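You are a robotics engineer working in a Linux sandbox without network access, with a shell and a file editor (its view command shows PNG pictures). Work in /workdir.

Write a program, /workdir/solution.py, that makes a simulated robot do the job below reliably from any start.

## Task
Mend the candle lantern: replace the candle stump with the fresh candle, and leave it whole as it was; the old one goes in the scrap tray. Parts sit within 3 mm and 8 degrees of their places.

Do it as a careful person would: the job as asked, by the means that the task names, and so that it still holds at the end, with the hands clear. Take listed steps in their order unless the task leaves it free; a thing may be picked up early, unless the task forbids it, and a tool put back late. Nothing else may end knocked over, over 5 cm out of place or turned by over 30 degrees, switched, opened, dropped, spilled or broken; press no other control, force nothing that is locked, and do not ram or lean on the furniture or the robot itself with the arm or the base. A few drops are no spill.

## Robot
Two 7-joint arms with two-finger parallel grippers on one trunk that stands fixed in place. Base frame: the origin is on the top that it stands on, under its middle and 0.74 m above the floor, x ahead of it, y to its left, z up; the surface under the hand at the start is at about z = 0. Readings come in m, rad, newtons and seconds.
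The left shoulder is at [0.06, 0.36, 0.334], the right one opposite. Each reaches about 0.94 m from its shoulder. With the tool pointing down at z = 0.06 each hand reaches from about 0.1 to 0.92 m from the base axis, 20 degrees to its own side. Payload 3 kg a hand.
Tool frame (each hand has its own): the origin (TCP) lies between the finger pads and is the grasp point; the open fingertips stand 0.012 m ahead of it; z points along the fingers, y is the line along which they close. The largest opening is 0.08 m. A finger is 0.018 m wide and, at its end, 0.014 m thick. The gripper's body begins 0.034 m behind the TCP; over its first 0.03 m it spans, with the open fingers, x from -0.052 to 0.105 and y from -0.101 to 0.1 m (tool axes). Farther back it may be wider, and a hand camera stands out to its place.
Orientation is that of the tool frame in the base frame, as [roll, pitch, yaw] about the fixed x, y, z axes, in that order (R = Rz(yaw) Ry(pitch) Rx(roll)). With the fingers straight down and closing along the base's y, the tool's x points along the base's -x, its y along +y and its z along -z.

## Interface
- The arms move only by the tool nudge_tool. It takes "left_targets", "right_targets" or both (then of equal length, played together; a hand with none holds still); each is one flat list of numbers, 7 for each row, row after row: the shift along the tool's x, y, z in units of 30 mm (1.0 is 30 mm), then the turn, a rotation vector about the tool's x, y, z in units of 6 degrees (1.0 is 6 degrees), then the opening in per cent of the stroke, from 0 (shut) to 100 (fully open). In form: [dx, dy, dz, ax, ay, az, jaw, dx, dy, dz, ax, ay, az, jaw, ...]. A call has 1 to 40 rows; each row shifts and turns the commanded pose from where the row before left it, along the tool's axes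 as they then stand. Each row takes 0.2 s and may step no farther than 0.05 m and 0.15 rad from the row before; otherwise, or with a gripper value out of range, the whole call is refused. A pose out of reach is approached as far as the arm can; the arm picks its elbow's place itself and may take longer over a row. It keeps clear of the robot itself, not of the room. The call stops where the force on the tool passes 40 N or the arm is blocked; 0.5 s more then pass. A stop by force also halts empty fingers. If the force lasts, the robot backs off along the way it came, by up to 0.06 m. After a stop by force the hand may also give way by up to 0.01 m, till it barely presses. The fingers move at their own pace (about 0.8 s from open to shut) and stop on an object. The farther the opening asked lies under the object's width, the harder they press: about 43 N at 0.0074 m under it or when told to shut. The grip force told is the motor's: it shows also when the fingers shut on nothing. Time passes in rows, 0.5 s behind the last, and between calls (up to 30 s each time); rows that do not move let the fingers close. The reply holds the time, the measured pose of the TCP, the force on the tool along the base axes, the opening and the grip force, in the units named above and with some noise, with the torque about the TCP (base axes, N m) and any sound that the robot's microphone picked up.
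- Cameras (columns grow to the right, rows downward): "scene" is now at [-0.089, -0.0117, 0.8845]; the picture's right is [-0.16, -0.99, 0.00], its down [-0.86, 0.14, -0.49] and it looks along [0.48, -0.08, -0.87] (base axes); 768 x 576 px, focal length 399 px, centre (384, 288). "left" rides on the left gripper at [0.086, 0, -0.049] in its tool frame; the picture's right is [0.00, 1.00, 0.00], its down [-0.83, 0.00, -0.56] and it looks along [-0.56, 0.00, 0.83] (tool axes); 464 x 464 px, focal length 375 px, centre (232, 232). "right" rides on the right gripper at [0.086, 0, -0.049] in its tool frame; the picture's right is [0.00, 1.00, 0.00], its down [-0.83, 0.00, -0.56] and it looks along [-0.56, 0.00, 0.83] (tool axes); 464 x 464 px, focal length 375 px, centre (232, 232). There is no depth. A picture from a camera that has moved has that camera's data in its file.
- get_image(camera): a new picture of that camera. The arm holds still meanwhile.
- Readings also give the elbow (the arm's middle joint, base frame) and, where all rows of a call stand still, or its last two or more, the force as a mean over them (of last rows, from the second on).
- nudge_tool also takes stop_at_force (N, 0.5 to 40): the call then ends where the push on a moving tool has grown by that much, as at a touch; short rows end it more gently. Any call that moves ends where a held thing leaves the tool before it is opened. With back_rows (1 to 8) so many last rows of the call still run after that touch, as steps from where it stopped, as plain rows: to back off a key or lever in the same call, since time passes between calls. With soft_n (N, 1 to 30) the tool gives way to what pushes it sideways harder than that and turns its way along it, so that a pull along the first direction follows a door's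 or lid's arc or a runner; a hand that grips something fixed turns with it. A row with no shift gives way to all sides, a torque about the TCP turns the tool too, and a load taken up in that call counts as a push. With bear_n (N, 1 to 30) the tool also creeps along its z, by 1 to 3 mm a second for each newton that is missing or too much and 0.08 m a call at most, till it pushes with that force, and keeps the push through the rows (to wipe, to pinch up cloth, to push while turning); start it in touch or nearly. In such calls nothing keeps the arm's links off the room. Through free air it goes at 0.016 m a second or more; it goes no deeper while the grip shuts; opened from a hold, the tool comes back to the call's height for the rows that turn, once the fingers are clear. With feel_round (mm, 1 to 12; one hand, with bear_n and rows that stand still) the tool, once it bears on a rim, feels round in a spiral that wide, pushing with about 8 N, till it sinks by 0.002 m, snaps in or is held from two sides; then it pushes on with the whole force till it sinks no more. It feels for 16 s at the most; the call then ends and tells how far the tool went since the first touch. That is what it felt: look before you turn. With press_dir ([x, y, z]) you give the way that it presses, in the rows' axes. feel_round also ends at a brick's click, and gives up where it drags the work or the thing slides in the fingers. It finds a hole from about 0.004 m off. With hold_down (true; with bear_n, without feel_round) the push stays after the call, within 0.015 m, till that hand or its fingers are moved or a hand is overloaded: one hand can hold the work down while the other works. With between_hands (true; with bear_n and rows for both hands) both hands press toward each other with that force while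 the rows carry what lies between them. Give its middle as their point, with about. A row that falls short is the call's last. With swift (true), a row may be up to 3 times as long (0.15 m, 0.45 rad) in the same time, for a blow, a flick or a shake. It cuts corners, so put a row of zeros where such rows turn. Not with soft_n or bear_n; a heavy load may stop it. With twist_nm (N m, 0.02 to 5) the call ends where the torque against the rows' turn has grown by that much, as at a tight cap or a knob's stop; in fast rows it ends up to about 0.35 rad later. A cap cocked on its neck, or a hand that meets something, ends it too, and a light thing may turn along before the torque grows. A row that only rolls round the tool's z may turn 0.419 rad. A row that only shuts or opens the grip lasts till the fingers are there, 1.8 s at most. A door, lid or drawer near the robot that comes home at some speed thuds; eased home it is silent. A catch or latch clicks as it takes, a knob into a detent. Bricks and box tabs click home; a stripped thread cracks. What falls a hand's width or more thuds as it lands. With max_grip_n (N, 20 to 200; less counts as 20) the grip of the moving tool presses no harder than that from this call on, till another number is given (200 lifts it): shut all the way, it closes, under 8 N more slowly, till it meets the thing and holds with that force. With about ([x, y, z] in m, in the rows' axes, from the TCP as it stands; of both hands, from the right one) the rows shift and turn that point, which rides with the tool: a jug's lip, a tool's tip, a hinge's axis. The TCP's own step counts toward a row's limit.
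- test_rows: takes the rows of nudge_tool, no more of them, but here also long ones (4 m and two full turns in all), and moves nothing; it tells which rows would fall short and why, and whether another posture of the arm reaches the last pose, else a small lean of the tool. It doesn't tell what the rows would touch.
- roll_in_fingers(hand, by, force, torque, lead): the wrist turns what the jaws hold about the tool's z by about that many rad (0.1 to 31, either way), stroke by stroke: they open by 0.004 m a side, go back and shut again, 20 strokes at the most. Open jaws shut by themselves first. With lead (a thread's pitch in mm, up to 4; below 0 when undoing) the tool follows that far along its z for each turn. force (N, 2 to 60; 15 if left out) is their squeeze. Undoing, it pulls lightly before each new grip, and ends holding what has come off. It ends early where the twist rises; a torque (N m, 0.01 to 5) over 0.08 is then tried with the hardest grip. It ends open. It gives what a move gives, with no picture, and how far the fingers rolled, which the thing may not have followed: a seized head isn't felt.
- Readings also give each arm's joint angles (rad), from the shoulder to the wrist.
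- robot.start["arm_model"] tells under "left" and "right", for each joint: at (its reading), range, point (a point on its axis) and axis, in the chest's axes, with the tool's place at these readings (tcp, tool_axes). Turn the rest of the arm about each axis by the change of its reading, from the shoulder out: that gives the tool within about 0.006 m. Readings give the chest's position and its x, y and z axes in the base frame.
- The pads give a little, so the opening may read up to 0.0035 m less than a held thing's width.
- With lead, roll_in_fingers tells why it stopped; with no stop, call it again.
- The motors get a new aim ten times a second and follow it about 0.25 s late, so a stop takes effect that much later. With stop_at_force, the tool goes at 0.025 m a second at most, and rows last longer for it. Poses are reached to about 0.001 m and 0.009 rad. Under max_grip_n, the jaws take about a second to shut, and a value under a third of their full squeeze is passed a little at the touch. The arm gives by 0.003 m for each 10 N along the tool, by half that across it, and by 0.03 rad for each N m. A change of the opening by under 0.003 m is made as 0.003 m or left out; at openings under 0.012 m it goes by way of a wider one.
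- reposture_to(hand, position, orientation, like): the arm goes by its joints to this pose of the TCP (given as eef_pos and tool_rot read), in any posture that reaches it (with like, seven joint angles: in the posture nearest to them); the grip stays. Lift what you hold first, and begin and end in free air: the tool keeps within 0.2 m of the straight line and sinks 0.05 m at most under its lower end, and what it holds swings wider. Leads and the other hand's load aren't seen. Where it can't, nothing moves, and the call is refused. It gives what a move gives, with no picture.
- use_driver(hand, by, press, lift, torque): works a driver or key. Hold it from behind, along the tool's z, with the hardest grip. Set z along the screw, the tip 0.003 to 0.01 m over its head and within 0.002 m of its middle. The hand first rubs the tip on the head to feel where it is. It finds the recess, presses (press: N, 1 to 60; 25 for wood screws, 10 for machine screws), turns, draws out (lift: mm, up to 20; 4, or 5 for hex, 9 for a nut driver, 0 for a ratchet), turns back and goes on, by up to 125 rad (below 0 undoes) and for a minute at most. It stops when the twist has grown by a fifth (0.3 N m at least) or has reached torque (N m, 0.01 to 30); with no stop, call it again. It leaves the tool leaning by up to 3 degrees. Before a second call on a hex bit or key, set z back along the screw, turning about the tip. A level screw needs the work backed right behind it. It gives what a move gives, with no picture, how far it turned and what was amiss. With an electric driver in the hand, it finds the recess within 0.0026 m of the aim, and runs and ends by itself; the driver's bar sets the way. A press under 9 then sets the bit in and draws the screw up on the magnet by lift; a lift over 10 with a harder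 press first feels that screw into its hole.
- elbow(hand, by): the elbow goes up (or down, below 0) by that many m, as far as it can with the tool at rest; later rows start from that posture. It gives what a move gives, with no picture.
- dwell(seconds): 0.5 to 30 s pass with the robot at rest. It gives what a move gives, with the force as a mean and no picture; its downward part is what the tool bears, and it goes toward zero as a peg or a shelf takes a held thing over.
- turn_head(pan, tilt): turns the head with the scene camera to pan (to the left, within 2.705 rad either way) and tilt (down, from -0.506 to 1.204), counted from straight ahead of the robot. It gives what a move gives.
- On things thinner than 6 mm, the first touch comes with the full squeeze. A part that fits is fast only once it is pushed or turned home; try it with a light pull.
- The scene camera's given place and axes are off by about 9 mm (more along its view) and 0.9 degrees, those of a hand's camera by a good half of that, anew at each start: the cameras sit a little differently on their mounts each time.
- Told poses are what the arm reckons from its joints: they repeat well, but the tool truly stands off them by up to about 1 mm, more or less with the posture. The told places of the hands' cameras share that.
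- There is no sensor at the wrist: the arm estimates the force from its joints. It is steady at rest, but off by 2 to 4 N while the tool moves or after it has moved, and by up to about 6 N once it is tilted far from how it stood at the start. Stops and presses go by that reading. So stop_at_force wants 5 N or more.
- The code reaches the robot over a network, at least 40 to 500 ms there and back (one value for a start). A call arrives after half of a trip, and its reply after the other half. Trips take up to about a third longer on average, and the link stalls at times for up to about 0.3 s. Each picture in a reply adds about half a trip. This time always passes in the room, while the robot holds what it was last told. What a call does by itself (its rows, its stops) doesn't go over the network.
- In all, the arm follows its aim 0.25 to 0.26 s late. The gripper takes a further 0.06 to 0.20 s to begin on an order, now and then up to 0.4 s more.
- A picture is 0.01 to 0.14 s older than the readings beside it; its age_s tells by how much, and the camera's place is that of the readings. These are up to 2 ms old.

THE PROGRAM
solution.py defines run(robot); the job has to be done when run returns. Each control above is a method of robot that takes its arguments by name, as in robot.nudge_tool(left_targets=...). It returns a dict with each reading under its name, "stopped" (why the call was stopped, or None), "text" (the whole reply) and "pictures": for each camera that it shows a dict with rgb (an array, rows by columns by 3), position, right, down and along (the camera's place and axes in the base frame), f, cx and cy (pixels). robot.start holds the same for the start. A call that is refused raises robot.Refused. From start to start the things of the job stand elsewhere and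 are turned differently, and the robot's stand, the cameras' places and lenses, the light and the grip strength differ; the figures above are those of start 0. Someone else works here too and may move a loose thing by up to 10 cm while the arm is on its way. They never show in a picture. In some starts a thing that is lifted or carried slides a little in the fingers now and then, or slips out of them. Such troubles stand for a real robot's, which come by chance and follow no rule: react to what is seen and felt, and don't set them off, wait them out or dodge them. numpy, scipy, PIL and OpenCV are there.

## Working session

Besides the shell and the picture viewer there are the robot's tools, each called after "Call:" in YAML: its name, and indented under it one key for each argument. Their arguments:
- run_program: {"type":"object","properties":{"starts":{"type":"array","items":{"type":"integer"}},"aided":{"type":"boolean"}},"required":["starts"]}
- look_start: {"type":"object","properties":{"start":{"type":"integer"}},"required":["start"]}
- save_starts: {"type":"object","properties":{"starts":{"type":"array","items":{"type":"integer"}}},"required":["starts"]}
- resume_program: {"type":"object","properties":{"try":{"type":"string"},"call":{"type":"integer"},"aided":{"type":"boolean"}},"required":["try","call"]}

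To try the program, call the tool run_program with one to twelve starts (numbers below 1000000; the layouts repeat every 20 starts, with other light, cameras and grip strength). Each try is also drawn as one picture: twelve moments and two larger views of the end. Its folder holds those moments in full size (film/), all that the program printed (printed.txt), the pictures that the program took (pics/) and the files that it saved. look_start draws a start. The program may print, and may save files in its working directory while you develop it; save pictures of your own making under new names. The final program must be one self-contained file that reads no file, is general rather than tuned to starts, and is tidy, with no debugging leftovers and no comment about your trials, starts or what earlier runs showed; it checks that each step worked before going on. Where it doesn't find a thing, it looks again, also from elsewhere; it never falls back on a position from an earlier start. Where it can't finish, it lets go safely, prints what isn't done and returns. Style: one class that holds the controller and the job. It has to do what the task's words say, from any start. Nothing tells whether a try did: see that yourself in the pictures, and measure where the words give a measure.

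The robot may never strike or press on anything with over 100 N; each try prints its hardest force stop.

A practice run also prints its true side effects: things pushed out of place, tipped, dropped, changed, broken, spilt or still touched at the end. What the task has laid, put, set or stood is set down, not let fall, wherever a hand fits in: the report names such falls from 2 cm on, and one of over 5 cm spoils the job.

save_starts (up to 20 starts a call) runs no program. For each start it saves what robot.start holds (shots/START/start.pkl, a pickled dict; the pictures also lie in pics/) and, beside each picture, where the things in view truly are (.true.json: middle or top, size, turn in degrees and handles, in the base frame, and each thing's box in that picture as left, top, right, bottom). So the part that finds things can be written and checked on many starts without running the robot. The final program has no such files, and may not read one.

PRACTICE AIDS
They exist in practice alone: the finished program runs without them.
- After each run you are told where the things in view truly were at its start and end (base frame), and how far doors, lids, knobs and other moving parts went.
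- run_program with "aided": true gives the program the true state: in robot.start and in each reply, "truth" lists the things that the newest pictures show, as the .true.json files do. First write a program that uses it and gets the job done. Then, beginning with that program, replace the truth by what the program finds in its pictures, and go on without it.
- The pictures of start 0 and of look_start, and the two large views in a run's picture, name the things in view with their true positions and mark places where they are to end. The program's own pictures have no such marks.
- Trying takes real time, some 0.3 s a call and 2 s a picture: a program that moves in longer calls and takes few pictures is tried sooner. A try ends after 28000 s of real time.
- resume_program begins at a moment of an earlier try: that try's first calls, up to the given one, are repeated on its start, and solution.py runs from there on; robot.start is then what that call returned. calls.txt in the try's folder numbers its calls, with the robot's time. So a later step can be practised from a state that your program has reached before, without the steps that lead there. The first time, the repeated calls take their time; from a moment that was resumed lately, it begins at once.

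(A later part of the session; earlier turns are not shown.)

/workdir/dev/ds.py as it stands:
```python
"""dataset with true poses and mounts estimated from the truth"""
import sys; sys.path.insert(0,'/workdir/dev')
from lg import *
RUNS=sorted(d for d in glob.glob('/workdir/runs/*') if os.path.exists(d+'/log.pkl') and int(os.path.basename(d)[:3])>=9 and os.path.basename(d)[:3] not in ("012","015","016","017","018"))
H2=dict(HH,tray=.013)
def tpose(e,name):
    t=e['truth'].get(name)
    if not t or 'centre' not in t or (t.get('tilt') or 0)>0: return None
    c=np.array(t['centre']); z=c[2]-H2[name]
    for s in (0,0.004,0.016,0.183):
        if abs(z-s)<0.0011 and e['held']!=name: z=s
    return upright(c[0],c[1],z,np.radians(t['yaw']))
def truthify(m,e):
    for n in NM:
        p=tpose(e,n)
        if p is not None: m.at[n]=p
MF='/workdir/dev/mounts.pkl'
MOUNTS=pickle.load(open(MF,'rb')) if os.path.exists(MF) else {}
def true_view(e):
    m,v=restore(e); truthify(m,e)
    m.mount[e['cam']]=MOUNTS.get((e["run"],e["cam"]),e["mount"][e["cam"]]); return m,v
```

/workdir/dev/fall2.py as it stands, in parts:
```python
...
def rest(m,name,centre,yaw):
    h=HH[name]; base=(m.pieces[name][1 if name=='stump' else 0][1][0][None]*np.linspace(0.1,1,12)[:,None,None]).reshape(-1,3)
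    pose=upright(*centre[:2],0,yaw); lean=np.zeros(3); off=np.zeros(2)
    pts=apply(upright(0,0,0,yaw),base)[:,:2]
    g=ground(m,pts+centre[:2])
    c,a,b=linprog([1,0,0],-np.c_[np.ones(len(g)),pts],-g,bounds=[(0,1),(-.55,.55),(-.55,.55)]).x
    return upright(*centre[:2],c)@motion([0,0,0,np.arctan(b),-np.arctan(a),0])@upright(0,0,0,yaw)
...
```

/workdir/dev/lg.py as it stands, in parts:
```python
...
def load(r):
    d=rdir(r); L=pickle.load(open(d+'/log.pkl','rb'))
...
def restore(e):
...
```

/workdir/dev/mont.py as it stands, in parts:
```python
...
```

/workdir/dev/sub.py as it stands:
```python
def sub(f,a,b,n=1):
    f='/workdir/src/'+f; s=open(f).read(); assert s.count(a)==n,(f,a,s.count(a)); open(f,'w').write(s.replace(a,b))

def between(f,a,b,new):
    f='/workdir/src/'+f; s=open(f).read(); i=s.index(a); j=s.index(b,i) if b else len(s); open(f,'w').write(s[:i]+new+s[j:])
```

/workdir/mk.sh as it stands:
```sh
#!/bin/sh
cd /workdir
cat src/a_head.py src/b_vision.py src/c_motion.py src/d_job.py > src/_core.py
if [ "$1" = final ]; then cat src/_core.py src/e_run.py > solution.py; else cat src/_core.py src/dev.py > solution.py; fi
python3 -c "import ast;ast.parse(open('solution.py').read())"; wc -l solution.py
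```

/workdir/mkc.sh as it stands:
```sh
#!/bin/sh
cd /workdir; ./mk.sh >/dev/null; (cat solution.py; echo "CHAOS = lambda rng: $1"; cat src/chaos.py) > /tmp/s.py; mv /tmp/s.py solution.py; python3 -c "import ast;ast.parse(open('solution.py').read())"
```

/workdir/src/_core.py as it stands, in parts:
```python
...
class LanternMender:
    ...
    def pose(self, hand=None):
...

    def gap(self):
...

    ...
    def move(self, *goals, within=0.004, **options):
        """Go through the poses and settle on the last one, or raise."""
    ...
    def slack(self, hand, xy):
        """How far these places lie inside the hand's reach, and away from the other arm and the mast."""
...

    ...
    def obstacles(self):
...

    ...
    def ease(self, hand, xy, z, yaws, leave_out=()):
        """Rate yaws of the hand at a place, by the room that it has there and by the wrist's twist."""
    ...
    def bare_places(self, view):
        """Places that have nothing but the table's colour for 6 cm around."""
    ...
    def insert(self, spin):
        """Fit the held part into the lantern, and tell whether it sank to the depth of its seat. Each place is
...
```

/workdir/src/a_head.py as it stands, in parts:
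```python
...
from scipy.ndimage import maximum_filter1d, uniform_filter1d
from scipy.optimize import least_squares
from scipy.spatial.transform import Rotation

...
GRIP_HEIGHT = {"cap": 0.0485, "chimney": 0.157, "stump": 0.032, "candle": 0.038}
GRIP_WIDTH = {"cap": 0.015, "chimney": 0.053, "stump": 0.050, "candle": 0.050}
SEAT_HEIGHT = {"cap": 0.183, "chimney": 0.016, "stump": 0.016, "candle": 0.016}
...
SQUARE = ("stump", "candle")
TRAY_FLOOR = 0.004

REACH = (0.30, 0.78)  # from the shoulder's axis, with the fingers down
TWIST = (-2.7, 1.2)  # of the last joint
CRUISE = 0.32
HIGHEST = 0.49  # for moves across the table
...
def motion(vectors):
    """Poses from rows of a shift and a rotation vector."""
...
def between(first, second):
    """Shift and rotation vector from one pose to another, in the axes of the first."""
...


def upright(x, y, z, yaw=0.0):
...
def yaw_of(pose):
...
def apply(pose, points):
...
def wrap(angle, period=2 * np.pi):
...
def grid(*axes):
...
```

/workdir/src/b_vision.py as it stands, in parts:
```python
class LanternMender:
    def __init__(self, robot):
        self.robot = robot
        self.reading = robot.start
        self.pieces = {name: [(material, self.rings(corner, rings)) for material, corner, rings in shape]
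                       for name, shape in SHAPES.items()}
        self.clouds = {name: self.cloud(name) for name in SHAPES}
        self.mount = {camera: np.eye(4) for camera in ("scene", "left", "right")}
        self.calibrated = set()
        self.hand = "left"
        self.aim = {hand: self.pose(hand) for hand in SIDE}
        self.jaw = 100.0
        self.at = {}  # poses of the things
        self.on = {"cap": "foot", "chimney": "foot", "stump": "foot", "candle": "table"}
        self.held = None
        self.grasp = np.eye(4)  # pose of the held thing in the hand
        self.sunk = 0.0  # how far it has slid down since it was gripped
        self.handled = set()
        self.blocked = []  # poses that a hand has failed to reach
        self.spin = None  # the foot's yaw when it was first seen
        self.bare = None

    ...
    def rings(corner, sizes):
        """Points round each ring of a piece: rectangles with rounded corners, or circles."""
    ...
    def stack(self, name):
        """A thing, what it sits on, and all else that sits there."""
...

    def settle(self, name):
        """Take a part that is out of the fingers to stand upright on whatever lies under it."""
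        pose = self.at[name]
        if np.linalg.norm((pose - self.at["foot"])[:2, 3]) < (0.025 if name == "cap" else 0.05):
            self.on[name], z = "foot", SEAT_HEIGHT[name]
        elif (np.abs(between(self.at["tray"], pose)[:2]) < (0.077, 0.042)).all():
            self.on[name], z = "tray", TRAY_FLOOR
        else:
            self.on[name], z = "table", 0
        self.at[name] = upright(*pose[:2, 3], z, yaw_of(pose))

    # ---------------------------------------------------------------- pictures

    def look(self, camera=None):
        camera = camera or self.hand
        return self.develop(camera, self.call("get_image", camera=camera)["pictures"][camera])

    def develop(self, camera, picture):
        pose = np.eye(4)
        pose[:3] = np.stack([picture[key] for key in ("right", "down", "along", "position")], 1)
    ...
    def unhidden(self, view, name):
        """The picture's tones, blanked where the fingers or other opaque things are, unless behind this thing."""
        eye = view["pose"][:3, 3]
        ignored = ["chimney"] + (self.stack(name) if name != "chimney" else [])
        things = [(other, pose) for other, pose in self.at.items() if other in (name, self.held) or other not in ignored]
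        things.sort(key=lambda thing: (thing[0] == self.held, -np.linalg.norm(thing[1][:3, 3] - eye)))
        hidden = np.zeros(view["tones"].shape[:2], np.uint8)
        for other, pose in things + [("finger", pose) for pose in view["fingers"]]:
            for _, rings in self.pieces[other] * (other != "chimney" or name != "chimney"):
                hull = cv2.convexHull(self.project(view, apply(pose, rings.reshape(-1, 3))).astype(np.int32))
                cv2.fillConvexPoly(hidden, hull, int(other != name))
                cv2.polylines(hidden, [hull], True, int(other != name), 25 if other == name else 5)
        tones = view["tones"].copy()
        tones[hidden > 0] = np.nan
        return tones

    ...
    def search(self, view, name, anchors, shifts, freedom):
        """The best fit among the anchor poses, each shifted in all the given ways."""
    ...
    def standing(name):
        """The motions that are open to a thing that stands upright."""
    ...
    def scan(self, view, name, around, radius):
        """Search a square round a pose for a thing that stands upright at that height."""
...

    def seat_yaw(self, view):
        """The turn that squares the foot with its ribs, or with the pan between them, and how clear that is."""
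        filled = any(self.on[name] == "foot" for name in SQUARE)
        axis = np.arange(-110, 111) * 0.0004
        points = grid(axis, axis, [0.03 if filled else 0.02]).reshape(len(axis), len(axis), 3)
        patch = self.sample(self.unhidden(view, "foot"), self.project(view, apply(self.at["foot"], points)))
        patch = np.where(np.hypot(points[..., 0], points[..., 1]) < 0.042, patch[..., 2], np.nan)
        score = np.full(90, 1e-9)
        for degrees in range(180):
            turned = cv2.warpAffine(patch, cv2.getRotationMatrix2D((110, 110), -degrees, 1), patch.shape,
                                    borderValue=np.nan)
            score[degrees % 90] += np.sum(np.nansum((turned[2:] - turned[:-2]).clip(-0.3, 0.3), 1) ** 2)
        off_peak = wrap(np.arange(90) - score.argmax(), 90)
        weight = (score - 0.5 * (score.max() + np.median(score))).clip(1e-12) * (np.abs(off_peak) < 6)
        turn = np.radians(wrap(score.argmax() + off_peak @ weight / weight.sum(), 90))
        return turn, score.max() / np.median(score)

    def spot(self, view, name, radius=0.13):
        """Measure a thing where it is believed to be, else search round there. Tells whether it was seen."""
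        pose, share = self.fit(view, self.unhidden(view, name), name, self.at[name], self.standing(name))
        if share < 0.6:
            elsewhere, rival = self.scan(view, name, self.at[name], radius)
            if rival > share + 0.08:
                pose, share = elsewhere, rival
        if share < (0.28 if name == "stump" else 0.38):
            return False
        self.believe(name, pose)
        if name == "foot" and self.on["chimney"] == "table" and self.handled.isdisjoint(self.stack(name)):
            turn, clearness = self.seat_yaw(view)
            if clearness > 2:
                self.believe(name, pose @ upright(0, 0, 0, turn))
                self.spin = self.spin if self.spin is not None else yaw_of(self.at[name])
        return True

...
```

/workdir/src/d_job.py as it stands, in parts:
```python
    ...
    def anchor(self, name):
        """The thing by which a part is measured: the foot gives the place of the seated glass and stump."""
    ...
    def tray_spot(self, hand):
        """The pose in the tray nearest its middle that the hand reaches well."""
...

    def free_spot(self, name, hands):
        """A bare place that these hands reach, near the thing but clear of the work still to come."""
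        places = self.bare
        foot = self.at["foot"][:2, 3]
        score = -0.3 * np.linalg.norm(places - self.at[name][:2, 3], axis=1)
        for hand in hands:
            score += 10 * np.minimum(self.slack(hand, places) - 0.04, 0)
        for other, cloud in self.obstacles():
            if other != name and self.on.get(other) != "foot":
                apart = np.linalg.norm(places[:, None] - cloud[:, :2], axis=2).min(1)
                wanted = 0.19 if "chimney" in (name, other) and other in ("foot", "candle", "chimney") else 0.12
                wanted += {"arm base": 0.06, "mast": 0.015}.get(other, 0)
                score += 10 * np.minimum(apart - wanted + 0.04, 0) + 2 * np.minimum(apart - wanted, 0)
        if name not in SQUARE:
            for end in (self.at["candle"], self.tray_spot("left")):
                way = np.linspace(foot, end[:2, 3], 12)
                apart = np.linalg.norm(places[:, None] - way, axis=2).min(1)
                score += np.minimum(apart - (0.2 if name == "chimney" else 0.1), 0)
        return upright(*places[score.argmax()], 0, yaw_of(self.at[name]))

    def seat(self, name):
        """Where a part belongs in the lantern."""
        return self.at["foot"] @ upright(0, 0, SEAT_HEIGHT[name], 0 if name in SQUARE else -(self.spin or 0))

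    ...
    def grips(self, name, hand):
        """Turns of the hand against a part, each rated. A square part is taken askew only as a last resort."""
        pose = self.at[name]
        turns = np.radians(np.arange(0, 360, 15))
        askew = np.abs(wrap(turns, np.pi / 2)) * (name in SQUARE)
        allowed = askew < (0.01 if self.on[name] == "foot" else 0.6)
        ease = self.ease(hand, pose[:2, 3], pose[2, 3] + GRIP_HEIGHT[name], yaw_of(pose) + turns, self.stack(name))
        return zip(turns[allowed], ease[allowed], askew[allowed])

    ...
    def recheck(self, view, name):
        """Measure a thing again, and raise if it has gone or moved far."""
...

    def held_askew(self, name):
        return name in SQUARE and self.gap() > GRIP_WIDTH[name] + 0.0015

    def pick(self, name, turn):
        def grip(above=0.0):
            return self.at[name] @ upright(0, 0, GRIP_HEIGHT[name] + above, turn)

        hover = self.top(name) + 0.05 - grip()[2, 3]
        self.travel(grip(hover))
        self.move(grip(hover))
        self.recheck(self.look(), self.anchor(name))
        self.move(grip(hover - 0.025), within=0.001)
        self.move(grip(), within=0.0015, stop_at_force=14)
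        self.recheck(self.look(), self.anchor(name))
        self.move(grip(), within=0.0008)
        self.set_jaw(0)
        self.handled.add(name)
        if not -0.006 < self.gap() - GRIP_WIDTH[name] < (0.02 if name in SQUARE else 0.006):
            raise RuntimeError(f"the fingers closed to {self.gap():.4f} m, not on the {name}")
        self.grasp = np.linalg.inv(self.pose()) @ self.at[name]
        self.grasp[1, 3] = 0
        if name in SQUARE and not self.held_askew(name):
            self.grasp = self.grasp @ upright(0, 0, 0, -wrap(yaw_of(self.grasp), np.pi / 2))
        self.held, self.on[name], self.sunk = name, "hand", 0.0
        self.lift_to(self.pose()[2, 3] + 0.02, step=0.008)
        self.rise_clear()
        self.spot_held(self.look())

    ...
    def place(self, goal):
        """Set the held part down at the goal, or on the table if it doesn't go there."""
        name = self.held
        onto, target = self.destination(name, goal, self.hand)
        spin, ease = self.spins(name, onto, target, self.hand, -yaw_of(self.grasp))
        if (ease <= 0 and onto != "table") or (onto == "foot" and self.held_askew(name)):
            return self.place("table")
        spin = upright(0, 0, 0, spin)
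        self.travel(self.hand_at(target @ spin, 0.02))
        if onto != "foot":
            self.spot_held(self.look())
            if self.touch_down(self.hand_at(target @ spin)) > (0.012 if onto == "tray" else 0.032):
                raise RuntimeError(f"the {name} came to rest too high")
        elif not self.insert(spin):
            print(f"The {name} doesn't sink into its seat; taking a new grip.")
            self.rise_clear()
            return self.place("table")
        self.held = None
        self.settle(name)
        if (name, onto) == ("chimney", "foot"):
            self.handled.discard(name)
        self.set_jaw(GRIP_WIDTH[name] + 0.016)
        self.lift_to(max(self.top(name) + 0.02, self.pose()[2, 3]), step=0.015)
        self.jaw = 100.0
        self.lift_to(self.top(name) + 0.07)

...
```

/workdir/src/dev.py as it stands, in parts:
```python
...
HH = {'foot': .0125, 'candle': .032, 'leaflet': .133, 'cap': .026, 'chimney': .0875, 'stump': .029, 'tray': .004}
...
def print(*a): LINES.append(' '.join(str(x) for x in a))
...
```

```bash
cd /workdir; cat > dev/route.py <<'EOF'
import sys; sys.path.insert(0,'/workdir/dev')
from lg import *
# for each carry: pick place, set-down place, other things
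for d in sorted(glob.glob('runs/019_*')+glob.glob('runs/020_*')):
    L=load(d); a=None
    for e in L:
        if e['held']=='chimney' and a is None: a=e
    if a is None: continue
    b=[e for e in L if e['on']['chimney']=='table']
    f=lambda p:(p[:2,3]*100).round().astype(int)
    print(d[-3:],a['hand'],'foot',f(a['at']['foot']),'cap',f(a['at']['cap']),'chim',f(b[0]['at']['chimney']),'candle',f(a['at']['candle']),'tray',f(a['at']['tray']),'leaf',f(a['at']['leaflet']) if 'leaflet' in a['at'] else None)
EOF
timeout 200 python3 dev/route.py; grep -B12 "0.106 m short" runs/020_start118/dev.txt | cut -c1-220 | tail -14
```

```text
106 left foot [28  0] cap [ 45 -25] chim [41 40] candle [25 23] tray [ 26 -26] leaf [55  7]
107 left foot [32 -1] cap [ 17 -11] chim [55 35] candle [35 26] tray [ 31 -32] leaf [57  2]
108 right foot [36 27] cap [ 51 -16] chim [ 63 -26] candle [25 11] tray [ 31 -21] leaf [59 16]
109 left foot [36  2] cap [20 -8] chim [56 28] candle [36 19] tray [ 32 -31] leaf [58 -5]
110 left foot [ 18 -11] cap [34  2] chim [52 23] candle [31 17] tray [ 26 -41] leaf [ 52 -14]
111 left foot [43  5] cap [25  4] chim [49 30] candle [30 19] tray [ 31 -31] leaf [62 -6]
112 left foot [35 -7] cap [ 18 -11] chim [60 31] candle [38 35] tray [ 31 -31] leaf [64 -2]
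113 left foot [31 -4] cap [ 16 -13] chim [ 50 -23] candle [19 19] tray [ 31 -36] leaf [53  8]
114 left foot [17  0] cap [35  5] chim [39 49] candle [36 27] tray [ 32 -31] leaf [57  2]
115 left foot [ 31 -17] cap [33  1] chim [42 -3] candle [11 18] tray [ 26 -41] leaf [ 57 -25]
116 right foot [25 13] cap [40  2] chim [ 52 -18] candle [33 28] tray [ 32 -26] leaf [61 17]
117 left foot [33  6] cap [19 -7] chim [63 25] candle [45 39] tray [ 31 -26] leaf [58 -8]
118 right foot [22 27] cap [16 10] chim [ 52 -26] candle [27  1] tray [ 31 -21] leaf [60  8]
119 left foot [31 11] cap [20 -3] chim [50 41] candle [33 26] tray [ 27 -26] leaf [58  7]
   [15] ['calibrate', 'find'] spot foot True [0.81] err [ 2.  -6.2 -0.5] yaw 19.0 tilt 0.0/0 z=0.359
   mount 1 1 right [ 0.  -0.3  1.6  0.4  0.   0. ] err [ 2.2 -6.2 -0.5] yaw 19.0 tilt 0.0/0
   mount 2 2 right [ 0.  -0.6  2.6 -6.  -0.1 -0. ] err [ 1.3 -2.7 -0.5] yaw 19.0 tilt 0.0/0
   mount 3 3 right [ 1.   0.5  3.9 -6.8  0.9 -0.1] err [-0.4 -1.2 -0.5] yaw 19.0 tilt 0.0/0
   mount 4 4 right [ 1.3  0.4  5.2 -7.   0.5 -0.6] err [-0.7 -1.1 -0.5] yaw 19.0 tilt 0.0/0
   mount 5 5 right [ 1.4  0.7  5.8 -7.4  0.7  0. ] err [-1.  -0.6 -0.5] yaw 19.0 tilt 0.0/0
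   mount 6 6 right [ 1.4  0.9  6.3 -7.   0.3 -0.1] err [-1.1 -0.4 -0.5] yaw 19.0 tilt 0.0/0
   mount 7 7 right [ 1.4  0.8  6.4 -7.5  0.9 -1.2] err [-1.1 -0.5 -0.5] yaw 19.0 tilt 0.0/0
   mount 8 8 right [ 1.5  1.1  6.6 -6.5  0.8 -1.6] err [-1.1 -0.6 -0.5] yaw 19.0 tilt 0.0/0
   mount 9 9 right [ 1.7  1.   6.7 -6.9 -0.  -0.8] err [-1.1 -0.7 -0.5] yaw 19.0 tilt 0.0/0
   mount 10 10 right [ 1.9  1.1  7.  -6.2 -0.4 -0.1] err [-1.1 -0.8 -0.5] yaw 19.0 tilt 0.0/0
   [24] NOTE right hand out of reach, approached as far as the arm can row 11 (row 11: the arm would meet the other arm; short by 0.002 m and 0.087 rad)
Bringing the cap to the table: the right hand fell 0.106 m short.
```

```bash
cd /workdir; cat dev/lg.py; grep -h -B3 "left the tool" runs/01[0-9]_*/dev.txt runs/020*/dev.txt | grep -E "picked|STOP|held " | grep -B1 STOP | cut -c1-60,150-220 | head -40
```

```text
import sys,glob,pickle,cv2,numpy as np,os
sys.path.insert(0,'/workdir/dev')
from mont import mont
exec(open('/workdir/src/_core.py').read())
np.set_printoptions(precision=2, suppress=True, linewidth=200)
NM = {'foot': 'lantern foot', 'candle': 'fresh candle', 'tray': 'scrap tray', 'leaflet': 'leaflet', 'cap': 'smoke cap', 'chimney': 'glass chimney', 'stump': 'candle stump'}
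HH = {'foot': .0125, 'candle': .032, 'leaflet': .133, 'cap': .026, 'chimney': .0875, 'stump': .029, 'tray': .004}
def rdir(r): return r if os.path.isdir(str(r)) else glob.glob(f'/workdir/runs/{int(r):03d}_*')[0]
def load(r):
    d=rdir(r); L=pickle.load(open(d+'/log.pkl','rb'))
    fs=[f for f in sorted(glob.glob(d+'/pics/*.png')) if not os.path.basename(f).startswith('000')]
    for e,f in zip(L,fs): e['file']=f; e['run']=os.path.basename(d)
    return L
def rgb(e): return cv2.imread(e['file'])[...,::-1].copy()
class R: pass
_m=None
def restore(e):
    global _m
    if _m is None:
        r=R(); r.start=e['reading']; _m=LanternMender(r)
    m=_m; m.reading=e['reading']; m.at=dict(e['at']); m.on=dict(e['on']); m.held=e['held']; m.grasp=e['grasp'].copy(); m.mount=dict(e['mount']); m.hand=e['hand']
    p=dict(e['pic']); p['rgb']=rgb(e)
    return m,m.develop(e['cam'],p)
def draw(im,m,v,name,pose,col=(255,0,0)):
    pts,n,c=m.outline(v,name,pose,4)
    for u in m.project(v,apply(pose,pts)):
        if (u>=0).all() and u[0]<im.shape[1]-1 and u[1]<im.shape[0]-1: im[int(u[1]+.5),int(u[0]+.5)]=col
if __name__=='__main__':
    L=load(sys.argv[1]); a=int(sys.argv[2]) if len(sys.argv)>2 else 0; b=int(sys.argv[3]) if len(sys.argv)>3 else 9999
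    L=[e for e in L if a<=e['n']<=b and (e['cam']!='scene' or a==b)]
    k=0.75 if len(L)>8 else 1
    mont([cv2.resize(rgb(e),None,fx=k,fy=k,interpolation=cv2.INTER_AREA) for e in L],min(len(L),5 if k<1 else 4),'/tmp/m.png',[f"{e['n']} {e['where'][0]}" for e in L])
   [93] picked  stump left gap 0.0571 [  0.6   0.  -27.2] q 
   [97] t=151.2 STOP stopped in row 12 (left hand): the held
   [251] t=371.0 STOP stopped in row 1 (left hand): the held
   [99] picked  stump left gap 0.0574 [  0.8   0.  -27.7] q 
   [101] t=161.7 STOP stopped in row 15 (left hand): the hel
   [99] picked  stump right gap 0.0572 [  0.6   0.  -27.5] q
   [101] t=180.5 STOP stopped in row 8 (right hand): the hel
   [115] picked  stump left gap 0.0573 [ -0.8   0.  -26.8] q
   [117] t=233.4 STOP stopped in row 15 (left hand): the hel
   [134] picked  stump left gap 0.0573 [ -0.1   0.  -27.1] q
   [135] t=263.2 STOP stopped in row 19 (left hand): the hel
   [66] picked  chimney left gap 0.0538 [   0.3    0.  -157.
   [96] t=151.4 STOP stopped in row 3 (left hand): the held 
--
   [200] picked  cap right gap 0.0152 [ -0.3   0.  -48.6] q 
   [201] t=441.6 STOP stopped in row 17 (right hand): the he
--
   [86] picked  stump right gap 0.0572 [  0.1   0.  -26.8] q
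   [87] t=161.4 STOP stopped in row 13 (right hand): the hel
--
   [89] picked  stump right gap 0.0571 [  0.1  -0.9 -26.8] q
   [90] t=173.7 STOP stopped in row 16 (right hand): the hel
--
   [203] picked  cap right gap 0.0151 [  0.5   0.  -48.4] q 
   [204] t=326.2 STOP stopped in row 5 (right hand): the hel
--
   [94] picked  stump left gap 0.0571 [ -0.1   0.1 -27.4] q 
   [95] t=185.1 STOP stopped in row 9 (left hand): the held 
   [185] t=319.7 STOP stopped in row 1 (left hand): the held
--
   [61] picked  chimney left gap 0.0538 [  -0.3    0.  -156.
   [62] t=134.7 STOP stopped in row 9 (left hand): the held 
```

```bash
cd /workdir; cat > /tmp/e.py <<'EOF'
import sys; sys.path.insert(0,'/workdir/dev')
from sub import *
sub('a_head.py','from scipy.optimize import least_squares\n','from scipy.optimize import least_squares, linprog\nfrom scipy.spatial import KDTree\n')
sub('a_head.py','"stump": 0.050, "candle": 0.050}','"stump": 0.048, "candle": 0.050}')
sub('a_head.py','TRAY_FLOOR = 0.004\n','''TRAY_FLOOR = 0.004
# Heights against the distance from the foot's axis, and against the distance outside the tray's edge.
FOOT_PROFILE = ((0.049, 0.05, 0.0534, 0.0535, 0.057, 0.062, 0.0621), (0.019, 0.0246, 0.0246, 0.016, 0.016, 0.011, 0))
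TRAY_PROFILE = ((-0.005, -0.004, 0, 0.0001), (TRAY_FLOOR, 0.025, 0.025, 0))
''')
between('b_vision.py','    def settle(','    # ---------------------------------------------------------------- pictures','''    def rest(self, name, x, y, yaw):
        """What a loose part comes to lie on at a place, and its pose there: level, or leaning on a rim."""
        foot, tray = self.at["foot"], self.at["tray"]
        if np.linalg.norm(foot[:2, 3] - (x, y)) < (0.025 if name == "cap" else 0.005):
            return "foot", upright(x, y, SEAT_HEIGHT[name], yaw)
        edge = min((rings[0] for _, rings in self.pieces[name]), key=lambda ring: ring[0, 2])
        edge = apply(upright(0, 0, 0, yaw), edge)[:, :2]
        base = np.vstack([scale * edge for scale in np.linspace(0.9 if name == "chimney" else 0.1, 0.94, 10)])
        from_foot = np.linalg.norm(base + (x, y) - foot[:2, 3], axis=1)
        from_tray = (np.abs((base + (x, y) - tray[:2, 3]) @ tray[:2, :2]) - (0.1, 0.065)).max(1)
        ground = np.maximum(np.interp(from_foot, *FOOT_PROFILE), np.interp(from_tray, *TRAY_PROFILE))
        if ground.max() <= TRAY_FLOOR:
            return "tray" if from_tray.max() < 0 else "table", upright(x, y, ground.max(), yaw)
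        z, along_x, along_y = linprog([1, 0, 0], -np.c_[np.ones(len(base)), base], -ground,
                                      bounds=[(0, 1), (-0.55, 0.55), (-0.55, 0.55)]).x
        return "rim", motion([x, y, z, np.arctan(along_y), -np.arctan(along_x), 0]) @ upright(0, 0, 0, yaw)

    def settle(self, name):
        self.on[name], self.at[name] = self.rest(name, *self.at[name][:2, 3], yaw_of(self.at[name]))

''')
sub('b_vision.py','''        ignored = ["chimney"] + (self.stack(name) if name != "chimney" else [])
''','''        ignored = ["chimney"] + self.stack(name) * (name != "chimney")
        ignored += ["foot", "tray"] * (name in SQUARE and name in self.handled)
''')
sub('b_vision.py','''    def seat_yaw(self, view):''','''    def scan_rests(self, view, name, around):
        """Search near a pose for a part that may have come down on a rim."""
        near, tile = np.arange(-4, 5) * 0.008, np.arange(-2, 3) * 0.002
        turns = np.radians(np.arange(-45, 45, 11.25)) if name in SQUARE else [0]
        anchors = [self.rest(name, *place)[1] for place in grid(near, near, turns) + [*around[:2, 3], yaw_of(around)]]
        return self.search(view, name, anchors, grid(tile, tile, [0]), self.standing(name))

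    def seat_yaw(self, view):''')
sub('b_vision.py','''            elsewhere, rival = self.scan(view, name, self.at[name], radius)
''','''            elsewhere, rival = self.scan(view, name, self.at[name], radius)
            if name in self.handled:
                elsewhere, rival = self.scan_rests(view, name, elsewhere if rival > share else pose)
''')
sub('b_vision.py','''        self.handled = set()
''','''        self.sure_grip = False  # whether it was taken squarely, from the table
        self.handled = set()
''')
between('d_job.py','    def free_spot(','    def seat(','''    def free_spot(self, name, hands):
        """A bare place that these hands reach, near the thing and by a clear way, but clear of the work to come."""
        ways = np.linspace(self.at[name][:2, 3], self.bare, 12)
        score = -0.3 * np.linalg.norm(ways[-1] - ways[0], axis=1)
        for hand in hands:
            score += 10 * np.minimum(self.slack(hand, self.bare) - 0.04, 0)
        for other, cloud in self.obstacles():
            if other != name and self.on.get(other) != "foot":
                apart = KDTree(cloud[:, :2]).query(ways)[0]
                wanted = 0.19 if "chimney" in (name, other) and other in ("foot", "candle", "chimney") else 0.12
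                wanted += {"arm base": 0.06, "mast": 0.015}.get(other, 0)
                score += 10 * np.minimum(apart[-1] - wanted + 0.04, 0) + 2 * np.minimum(apart[-1] - wanted, 0)
                score += 2 * np.minimum(apart.min(0) - 0.09, 0) * (name == "chimney")
        if name not in SQUARE:
            ends = [self.at["candle"], self.tray_spot("left")]
            if name == "cap":
                ends.append(self.free_spot("chimney", hands) if self.on["chimney"] == "foot" else self.at["chimney"])
            for end in ends:
                apart = KDTree(np.linspace(self.at["foot"][:2, 3], end[:2, 3], 12)).query(self.bare)[0]
                score += np.minimum(apart - (0.2 if name == "chimney" else 0.13), 0)
        return upright(*self.bare[score.argmax()], 0, yaw_of(self.at[name]))

''')
sub('d_job.py','''        """Turns of the hand against a part, each rated. A square part is taken askew only as a last resort."""''','''        """Turns of the hand against a part, each with its ease and with how far askew or aslant it would grip."""''')
sub('d_job.py','''        return zip(turns[allowed], ease[allowed], askew[allowed])''','''        aslant = np.abs(pose[2, 1] * np.cos(turns) - pose[2, 0] * np.sin(turns))
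        return zip(turns[allowed], ease[allowed], (askew + 0.3 * aslant)[allowed])''')
sub('d_job.py','''    def held_askew(self, name):
        return name in SQUARE and self.gap() > GRIP_WIDTH[name] + 0.0015

''','')
sub('d_job.py','''        self.recheck(self.look(), self.anchor(name))
        self.move(grip(), within=0.0008)
''','''        if self.on[name] != "rim":
            self.recheck(self.look(), self.anchor(name))
            self.move(grip(), within=0.0008)
''')
sub('d_job.py','''        if name in SQUARE and not self.held_askew(name):
''','''        askew = name in SQUARE and self.gap() > GRIP_WIDTH[name] + 0.0015
        self.sure_grip = self.on[name] == "table" and not askew
        if name in SQUARE and not askew:
''')
sub('d_job.py','(onto == "foot" and self.held_askew(name))','(onto == "foot" and not self.sure_grip)')
EOF
python3 /tmp/e.py; ./mk.sh
cat > dev/fall3.py <<'EOF'
import sys; sys.path.insert(0,'/workdir/dev')
from ds import *
import time
from multiprocessing import Pool
def cases():
    out=[]
    for d in sorted(sum((glob.glob(f'runs/{r}_*') for r in sys.argv[1:]),[])):
        if not os.path.exists(d+'/log.pkl'): continue
        L=load(d)
        for i in range(1,len(L)):
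            n=L[i-1]['held']
            if n and not L[i]['held'] and L[i-1]['where'][0]=='pick' and L[i]['cam']!='scene' and n in L[i]['truth']: out.append((d,i,n))
    return out
def one(c):
    d,i,n=c; e=load(d)[i]; m,v=restore(e); t=e['truth'][n]; m.handled={n,'cap','chimney'}
    if 'centre' not in t: return ''
    tc=np.array(t['centre']); m.settle(n); b=np.linalg.norm(m.at[n][:2,3]-tc[:2]); t0=time.time(); ok=m.spot(v,n); m.settle(n); p=m.at[n]
    return f"{d[5:]} {e['n']:3} {n[:4]} t{t['tilt']:2} off{b*1000:3.0f} {ok} {m.on[n]} {(apply(p,np.array([0,0,HH[n]]))-tc)*1000} t{np.degrees(np.arccos(min(1,p[2,2]))):2.0f} y{np.degrees(wrap(yaw_of(p)-np.radians(t['yaw']),np.pi/2)):3.0f} {time.time()-t0:.0f}s"
if __name__=='__main__':
    np.set_printoptions(formatter={'float':lambda x:f'{x:3.0f}'})
    with Pool(2) as P:
        for r in P.imap(one,cases()): print(r)
EOF
timeout 550 python3 dev/fall3.py 014 019 020
```

```text
1084 solution.py
014_start100 205 cap t 0 off 16 True table [ -0  -1   0] t 0 y 41 0s
014_start102  93 stum t 0 off 19 True tray [ -1  -1   0] t 0 y -0 2s
019_start108  95 stum t 0 off 17 True table [ -2   1  -0] t 0 y  1 1s
019_start108 209 cap t 0 off 53 True table [  0   1   0] t 0 y  6 0s
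019_start112 100 stum t26 off 13 True rim [  6  16   9] t 0 y 10 3s
020_start114  94 stum t 0 off  2 True rim [ -1  -2  -0] t 0 y  1 3s
020_start114 120 stum t 0 off 21 True table [ -0  -3   0] t 0 y -1 2s
020_start114 197 cand t 0 off  2 True rim [ -1  -2  -0] t 0 y  1 3s
020_start115  66 chim t104 off302 True table [373 -33  39] t 0 y-11 0s
020_start116  94 stum t14 off  7 True rim [  0  -2   1] t10 y -6 3s
020_start116 207 stum t21 off 25 True rim [ -0   1   0] t21 y  3 2s
020_start116 238 cand t 7 off  5 True rim [  1   3  -0] t10 y  0 3s
020_start116 348 chim t93 off183 True rim [-231 -25  62] t 6 y-18 0s
020_start117  97 stum t 0 off  1 True rim [  0   0  -0] t 0 y  2 3s
020_start118 124 stum t10 off  5 True rim [  3  -4  -0] t 0 y -0 3s
020_start118 146 stum t29 off 15 True rim [ -1  -2   1] t28 y -1 2s
020_start119  96 stum t29 off 19 True rim [  1  -1   1] t27 y  1 0s
```

```bash
cd /workdir; for n in chimney cap candle stump foot tray; do echo -n "$n: "; grep -h "spot $n True" runs/01[49]_*/dev.txt runs/020_start11[4679]/dev.txt | python3 -c "
import sys,re,numpy as np
v=[]
for l in sys.stdin:
    m=re.search(r'True (\[.*?\]) err \[(.*?)\]',l)
    if m and np.abs([float(x) for x in m[2].split()][:2]).max()<3: v.append(max(eval(m[1])))
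print(len(v),np.sort(v)[:12],np.median(v))"; done
cat > /tmp/d.py <<'EOF'
import sys; sys.path.insert(0,'/workdir/dev')
from ds import *
e=[e for e in load('runs/019_start112') if e['n']==100][0]; m,v=restore(e); n='stump'; m.handled={n}
tc=np.array(e['truth'][n]['centre']); m.settle(n)
of=m.fit
def fit(*a):
    p,s=of(*a); print((apply(p,np.array([0,0,HH[n]]))-tc)*1000,np.degrees(np.arccos(min(1,p[2,2]))).round(),round(s,2)); return p,s
m.fit=fit; m.spot(v,n); print(between(m.at['tray'],tpose(e,'tray'))*1000)
m.spot(v,'tray'); print('again');m.at[n]=e['at'][n]; m.settle(n); m.spot(v,n)
EOF
timeout 100 python3 /tmp/d.py
```

```text
chimney: 72 [0.43 0.44 0.48 0.48 0.49 0.49 0.5  0.52 0.53 0.55 0.56 0.56] 0.825
cap: 165 [0.73 0.74 0.79 0.8  0.81 0.81 0.82 0.83 0.83 0.83 0.83 0.83] 0.88
candle: 128 [0.39 0.47 0.47 0.51 0.51 0.51 0.51 0.51 0.51 0.52 0.52 0.55] 0.8
stump: 32 [0.37 0.48 0.53 0.61 0.61 0.62 0.62 0.63 0.64 0.64 0.64 0.64] 0.655
foot: 393 [0.42 0.42 0.44 0.47 0.48 0.48 0.48 0.49 0.49 0.5  0.5  0.51] 0.77
tray: 54 [0.66 0.66 0.67 0.67 0.68 0.68 0.69 0.69 0.69 0.83 0.84 0.86] 0.905
[-16.78  -4.27   0.44] 18.0 0.15
[ 0.32  0.03 -1.16] 18.0 0.45
[ 1.63 -0.72 -1.39] 18.0 0.42
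[ 0.32 -0.24 -2.22] 18.0 0.41
[ 6.01 -1.86 -1.72] 18.0 0.32
[0.37 1.53 4.71] 30.0 0.45
[0.11 0.23 0.79] 26.0 0.56
[0.2  1.79 4.55] 31.0 0.57
[4.9  4.53 9.  ] 0.0 0.31
[   1.31   -4.38    0.      0.      0.   3098.61]
[-30.06 -65.92 -16.  ] 0.0 0.78
again
[-16.45  -5.02  -0.54] 17.0 0.15
[-0.45 -0.2  -1.67] 17.0 0.42
[ 2.49 -0.98 -1.91] 17.0 0.37
[-0.75 -0.36 -1.73] 17.0 0.42
[ 7.69 -2.07 -2.42] 17.0 0.32
[-0.46 -0.46 -1.57] 23.0 0.55
[0.22 0.01 0.15] 25.0 0.56
[ 0.86 -0.27 -0.68] 27.0 0.61
[ 0.66 -0.96 -2.41] 23.0 0.54
```

```bash
cd /workdir; cat > /tmp/e.py <<'EOF'
import sys; sys.path.insert(0,'/workdir/dev')
from sub import *
sub('b_vision.py','''        self.on[name], self.at[name] = self.rest(name, *self.at[name][:2, 3], yaw_of(self.at[name]))
''','''        """Take a part that is out of the fingers to rest on what is under it; a lean that was seen is kept."""
        self.on[name], pose = self.rest(name, *self.at[name][:2, 3], yaw_of(self.at[name]))
        if self.on[name] != "rim" or self.at[name][2, 2] > 0.99:
            self.at[name] = pose
''')
EOF
python3 /tmp/e.py; ./mkc.sh "[('stump','tray','foot',0.01,0.085), ('stump','tray','tray',-0.025,0.025), ('candle','foot','foot',0.0,0.085), ('cap','foot','foot',0.05,0.16)]"
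cat > dev/park.py <<'EOF'
import sys; sys.path.insert(0,'/workdir/dev')
from lg import *
f=lambda p:(p[:2,3]*100).round().astype(int)
for d in sorted(glob.glob('runs/014_*')+glob.glob('runs/019_*')+glob.glob('runs/020_*')):
    L=load(d); m,v=restore(L[0]); bare=m.bare_places(v)
    e=[e for e in L if e['where'][0]=='pick'][0]; m,v=restore(e); m.bare=bare
    m.at['cap']=m.free_spot('cap',[m.hand]); m.on['cap']='table'; c=m.free_spot('chimney',[m.hand])
    way=np.linspace(m.at['foot'][:2,3],c[:2,3],30)
    print(d[-3:],m.hand,'foot',f(m.at['foot']),'cap',f(m.at['cap']),'chim',f(c),'candle',f(m.at['candle']),'len',round(np.linalg.norm(way[0]-way[-1]),2),'pass',{k:int(1000*KDTree(cl[:,:2]).query(way)[0].min()) for k,cl in m.obstacles() if k in('cap','candle','tray','leaflet')})
EOF
timeout 300 python3 dev/park.py
```

```text
100 right foot [25  0] cap [16 12] chim [ 54 -32] candle [36 25] len 0.43 pass {'leaflet': 105, 'cap': 120, 'tray': 86, 'candle': 247}
101 left foot [35 -2] cap [18 -8] chim [40 38] candle [19 22] len 0.4 pass {'leaflet': 66, 'cap': 152, 'tray': 196, 'candle': 158}
102 right foot [39 11] cap [22  6] chim [ 52 -30] candle [22 23] len 0.43 pass {'leaflet': 77, 'cap': 151, 'tray': 86, 'candle': 186}
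103 right foot [21 10] cap [38  6] chim [ 44 -24] candle [34 31] len 0.41 pass {'leaflet': 88, 'cap': 88, 'tray': 56, 'candle': 209}
104 left foot [ 37 -11] cap [22  0] chim [ 12 -12] candle [34  9] len 0.25 pass {'leaflet': 121, 'cap': 87, 'tray': 194, 'candle': 169}
105 left foot [29  4] cap [40 42] chim [48 30] candle [27 27] len 0.32 pass {'leaflet': 86, 'cap': 115, 'tray': 200, 'candle': 123}
106 left foot [28  0] cap [ 46 -26] chim [44 40] candle [25 23] len 0.43 pass {'leaflet': 90, 'cap': 290, 'tray': 165, 'candle': 78}
107 left foot [32 -1] cap [46 36] chim [ 12 -14] candle [35 26] len 0.24 pass {'leaflet': 150, 'cap': 368, 'tray': 134, 'candle': 243}
108 right foot [36 27] cap [20 -2] chim [ 50 -20] candle [25 11] len 0.49 pass {'leaflet': 24, 'cap': 208, 'tray': 94, 'candle': 125}
109 left foot [35  2] cap [48 28] chim [ 14 -12] candle [36 19] len 0.26 pass {'leaflet': 112, 'cap': 261, 'tray': 142, 'candle': 139}
110 left foot [ 18 -11] cap [40 30] chim [54 22] candle [31 17] len 0.49 pass {'leaflet': 64, 'cap': 123, 'tray': 205, 'candle': 87}
111 left foot [43  5] cap [44 24] chim [20 -6] candle [30 19] len 0.26 pass {'leaflet': 98, 'cap': 157, 'tray': 156, 'candle': 150}
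112 left foot [35 -7] cap [22  6] chim [ 12 -12] candle [38 35] len 0.24 pass {'leaflet': 185, 'cap': 123, 'tray': 119, 'candle': 387}
113 left foot [31 -4] cap [ 16 -12] chim [38 48] candle [19 19] len 0.52 pass {'leaflet': 84, 'cap': 140, 'tray': 219, 'candle': 119}
114 left foot [16  0] cap [36  6] chim [36 52] candle [36 27] len 0.56 pass {'leaflet': 263, 'cap': 132, 'tray': 228, 'candle': 61}
115 left foot [ 31 -17] cap [ 14 -12] chim [40  8] candle [11 18] len 0.26 pass {'leaflet': 92, 'cap': 147, 'tray': 146, 'candle': 280}
116 right foot [25 13] cap [20 -4] chim [ 52 -18] candle [33 28] len 0.41 pass {'leaflet': 110, 'cap': 124, 'tray': 92, 'candle': 137}
117 left foot [33  6] cap [56 28] chim [ 14 -12] candle [45 39] len 0.26 pass {'leaflet': 177, 'cap': 289, 'tray': 109, 'candle': 327}
118 right foot [22 27] cap [12 12] chim [ 62 -32] candle [27  1] len 0.71 pass {'leaflet': 56, 'cap': 139, 'tray': 89, 'candle': 72}
119 left foot [31 11] cap [42 38] chim [ 46 -26] candle [33 26] len 0.4 pass {'leaflet': 55, 'cap': 264, 'tray': 84, 'candle': 118}
```

Call:
run_program:
  starts: [120,121,122,123,124,125]
  aided: true

```text
start 120: the program ran to its end; ended at 471 s after 348 calls; force stops 0; side effects: lantern crown is still touched; picture: runs/021_start120/film.png
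truly, at the start (base frame, m): lantern foot middle [0.251, 0.001, 0.013], turned -43.0 degrees; fresh candle middle [0.362, 0.239, 0.032], turned 156.0 degrees; glass chimney middle [0.251, 0.001, 0.104], turned -43.0 degrees; smoke cap middle [0.251, 0.001, 0.209], turned -43.0 degrees; candle stump middle [0.251, 0.001, 0.045], turned -43.0 degrees; scrap tray top [0.31, -0.36, 0.004], turned -90.0 degrees; leaflet middle [0.604, 0.012, 0.133], turned -72.0 degrees
truly, at the end (base frame, m): lantern foot middle [0.25, 0.001, 0.013], turned -43.0 degrees; fresh candle middle [0.25, 0.001, 0.048], turned 47.0 degrees; glass chimney middle [0.251, 0.001, 0.104], turned -43.0 degrees; smoke cap middle [0.036, -0.24, 0.021], turned -60.0 degrees; candle stump middle [0.309, -0.336, 0.033], turned -151.0 degrees; scrap tray top [0.31, -0.36, 0.004], turned -90.0 degrees

start 121: the program ran to its end; ended at 1238 s after 640 calls; force stops 0; side effects: lantern crown on the floor; picture: runs/021_start121/film.png
truly, at the start (base frame, m): lantern foot middle [0.349, -0.02, 0.013], turned -151.0 degrees; fresh candle middle [0.194, 0.221, 0.032], turned -85.0 degrees; glass chimney middle [0.349, -0.02, 0.104], turned -151.0 degrees; smoke cap middle [0.349, -0.02, 0.209], turned -151.0 degrees; candle stump middle [0.349, -0.02, 0.045], turned -151.0 degrees; scrap tray top [0.26, -0.31, 0.004], turned -90.0 degrees; leaflet middle [0.583, -0.128, 0.133], turned -84.0 degrees
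truly, at the end (base frame, m): lantern foot middle [0.349, -0.02, 0.013], turned -151.0 degrees; fresh candle middle [0.349, -0.02, 0.048], turned 119.0 degrees; glass chimney middle [0.395, 0.236, 0.088], turned -151.0 degrees; smoke cap middle [-0.167, 0.607, -0.719], turned 65.0 degrees; candle stump middle [0.28, -0.259, 0.033], turned 150.0 degrees; scrap tray top [0.26, -0.31, 0.004], turned -90.0 degrees

start 122: the program ran to its end; ended at 501 s after 309 calls; force stops 0; side effects: none; picture: runs/021_start122/film.png
truly, at the start (base frame, m): lantern foot middle [0.394, 0.107, 0.013], turned -97.0 degrees; fresh candle middle [0.22, 0.23, 0.032], turned 24.0 degrees; glass chimney middle [0.394, 0.107, 0.104], turned -97.0 degrees; smoke cap middle [0.394, 0.107, 0.209], turned -97.0 degrees; candle stump middle [0.394, 0.107, 0.045], turned -97.0 degrees; scrap tray top [0.31, -0.21, 0.004], turned -90.0 degrees; leaflet middle [0.615, 0.142, 0.133], turned -89.0 degrees
truly, at the end (base frame, m): lantern foot middle [0.394, 0.107, 0.013], turned -97.0 degrees; fresh candle middle [0.394, 0.107, 0.048], turned -8.0 degrees; glass chimney middle [0.395, 0.107, 0.104], turned -97.0 degrees; smoke cap middle [0.394, 0.108, 0.209], turned -98.0 degrees; candle stump middle [0.325, -0.16, 0.033], turned -133.0 degrees; scrap tray top [0.31, -0.21, 0.004], turned -90.0 degrees; leaflet middle [0.615, 0.142, 0.133], turned -89.0 degrees

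start 123: the program ran to its end; ended at 999 s after 569 calls; force stops 0; side effects: none; picture: runs/021_start123/film.png
truly, at the start (base frame, m): lantern foot middle [0.211, 0.102, 0.013], turned -108.0 degrees; fresh candle middle [0.34, 0.306, 0.032], turned -11.0 degrees; glass chimney middle [0.211, 0.102, 0.104], turned -108.0 degrees; smoke cap middle [0.211, 0.102, 0.209], turned -108.0 degrees; candle stump middle [0.211, 0.102, 0.045], turned -108.0 degrees; scrap tray top [0.26, -0.26, 0.004], turned -90.0 degrees; leaflet middle [0.57, 0.099, 0.133], turned -93.0 degrees
truly, at the end (base frame, m): lantern foot middle [0.211, 0.104, 0.013], turned -109.0 degrees; fresh candle middle [0.212, 0.104, 0.048], turned -109.0 degrees; glass chimney middle [0.212, 0.103, 0.104], turned -108.0 degrees; smoke cap middle [0.312, 0.0, 0.021], turned 114.0 degrees; candle stump middle [0.261, -0.26, 0.033], turned 106.0 degrees; scrap tray top [0.26, -0.26, 0.004], turned -90.0 degrees; leaflet middle [0.57, 0.099, 0.133], turned -93.0 degrees

start 124: the program ran to its end; ended at 963 s after 405 calls; force stops 0; side effects: none; picture: runs/021_start124/film.png
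truly, at the start (base frame, m): lantern foot middle [0.37, -0.111, 0.013], turned -42.0 degrees; fresh candle middle [0.337, 0.09, 0.032], turned 134.0 degrees; glass chimney middle [0.37, -0.111, 0.104], turned -42.0 degrees; smoke cap middle [0.37, -0.111, 0.209], turned -42.0 degrees; candle stump middle [0.37, -0.111, 0.045], turned -42.0 degrees; scrap tray top [0.31, -0.41, 0.004], turned -90.0 degrees; leaflet middle [0.617, 0.0, 0.133], turned -100.0 degrees; scrap tray middle [0.31, -0.41, 0.013], turned -90.0 degrees
truly, at the end (base frame, m): lantern foot middle [0.371, -0.111, 0.013], turned -42.0 degrees; fresh candle middle [0.343, 0.02, 0.028], turned -159.0 degrees; glass chimney middle [0.134, -0.125, 0.088], turned -42.0 degrees; smoke cap middle [0.213, 0.014, 0.026], turned -42.0 degrees; candle stump middle [0.311, -0.373, 0.033], turned -135.0 degrees; scrap tray top [0.31, -0.41, 0.004], turned -90.0 degrees; scrap tray middle [0.31, -0.41, 0.013], turned -90.0 degrees

start 125: the program ran to its end; ended at 638 s after 373 calls; force stops 0; side effects: none; picture: runs/021_start125/film.png
truly, at the start (base frame, m): lantern foot middle [0.288, 0.037, 0.013], turned -98.0 degrees; fresh candle middle [0.268, 0.263, 0.032], turned -138.0 degrees; glass chimney middle [0.288, 0.037, 0.104], turned -98.0 degrees; smoke cap middle [0.288, 0.037, 0.209], turned -98.0 degrees; candle stump middle [0.288, 0.037, 0.045], turned -98.0 degrees; scrap tray top [0.26, -0.26, 0.004], turned -90.0 degrees; leaflet middle [0.575, -0.046, 0.133], turned -93.0 degrees
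truly, at the end (base frame, m): lantern foot middle [0.288, 0.037, 0.013], turned -98.0 degrees; fresh candle middle [0.281, 0.165, 0.028], turned -173.0 degrees; glass chimney middle [0.433, 0.434, 0.088], turned -98.0 degrees; smoke cap middle [0.552, 0.333, 0.026], turned -98.0 degrees; candle stump middle [0.26, -0.26, 0.033], turned -165.0 degrees; scrap tray top [0.26, -0.26, 0.004], turned -90.0 degrees
```

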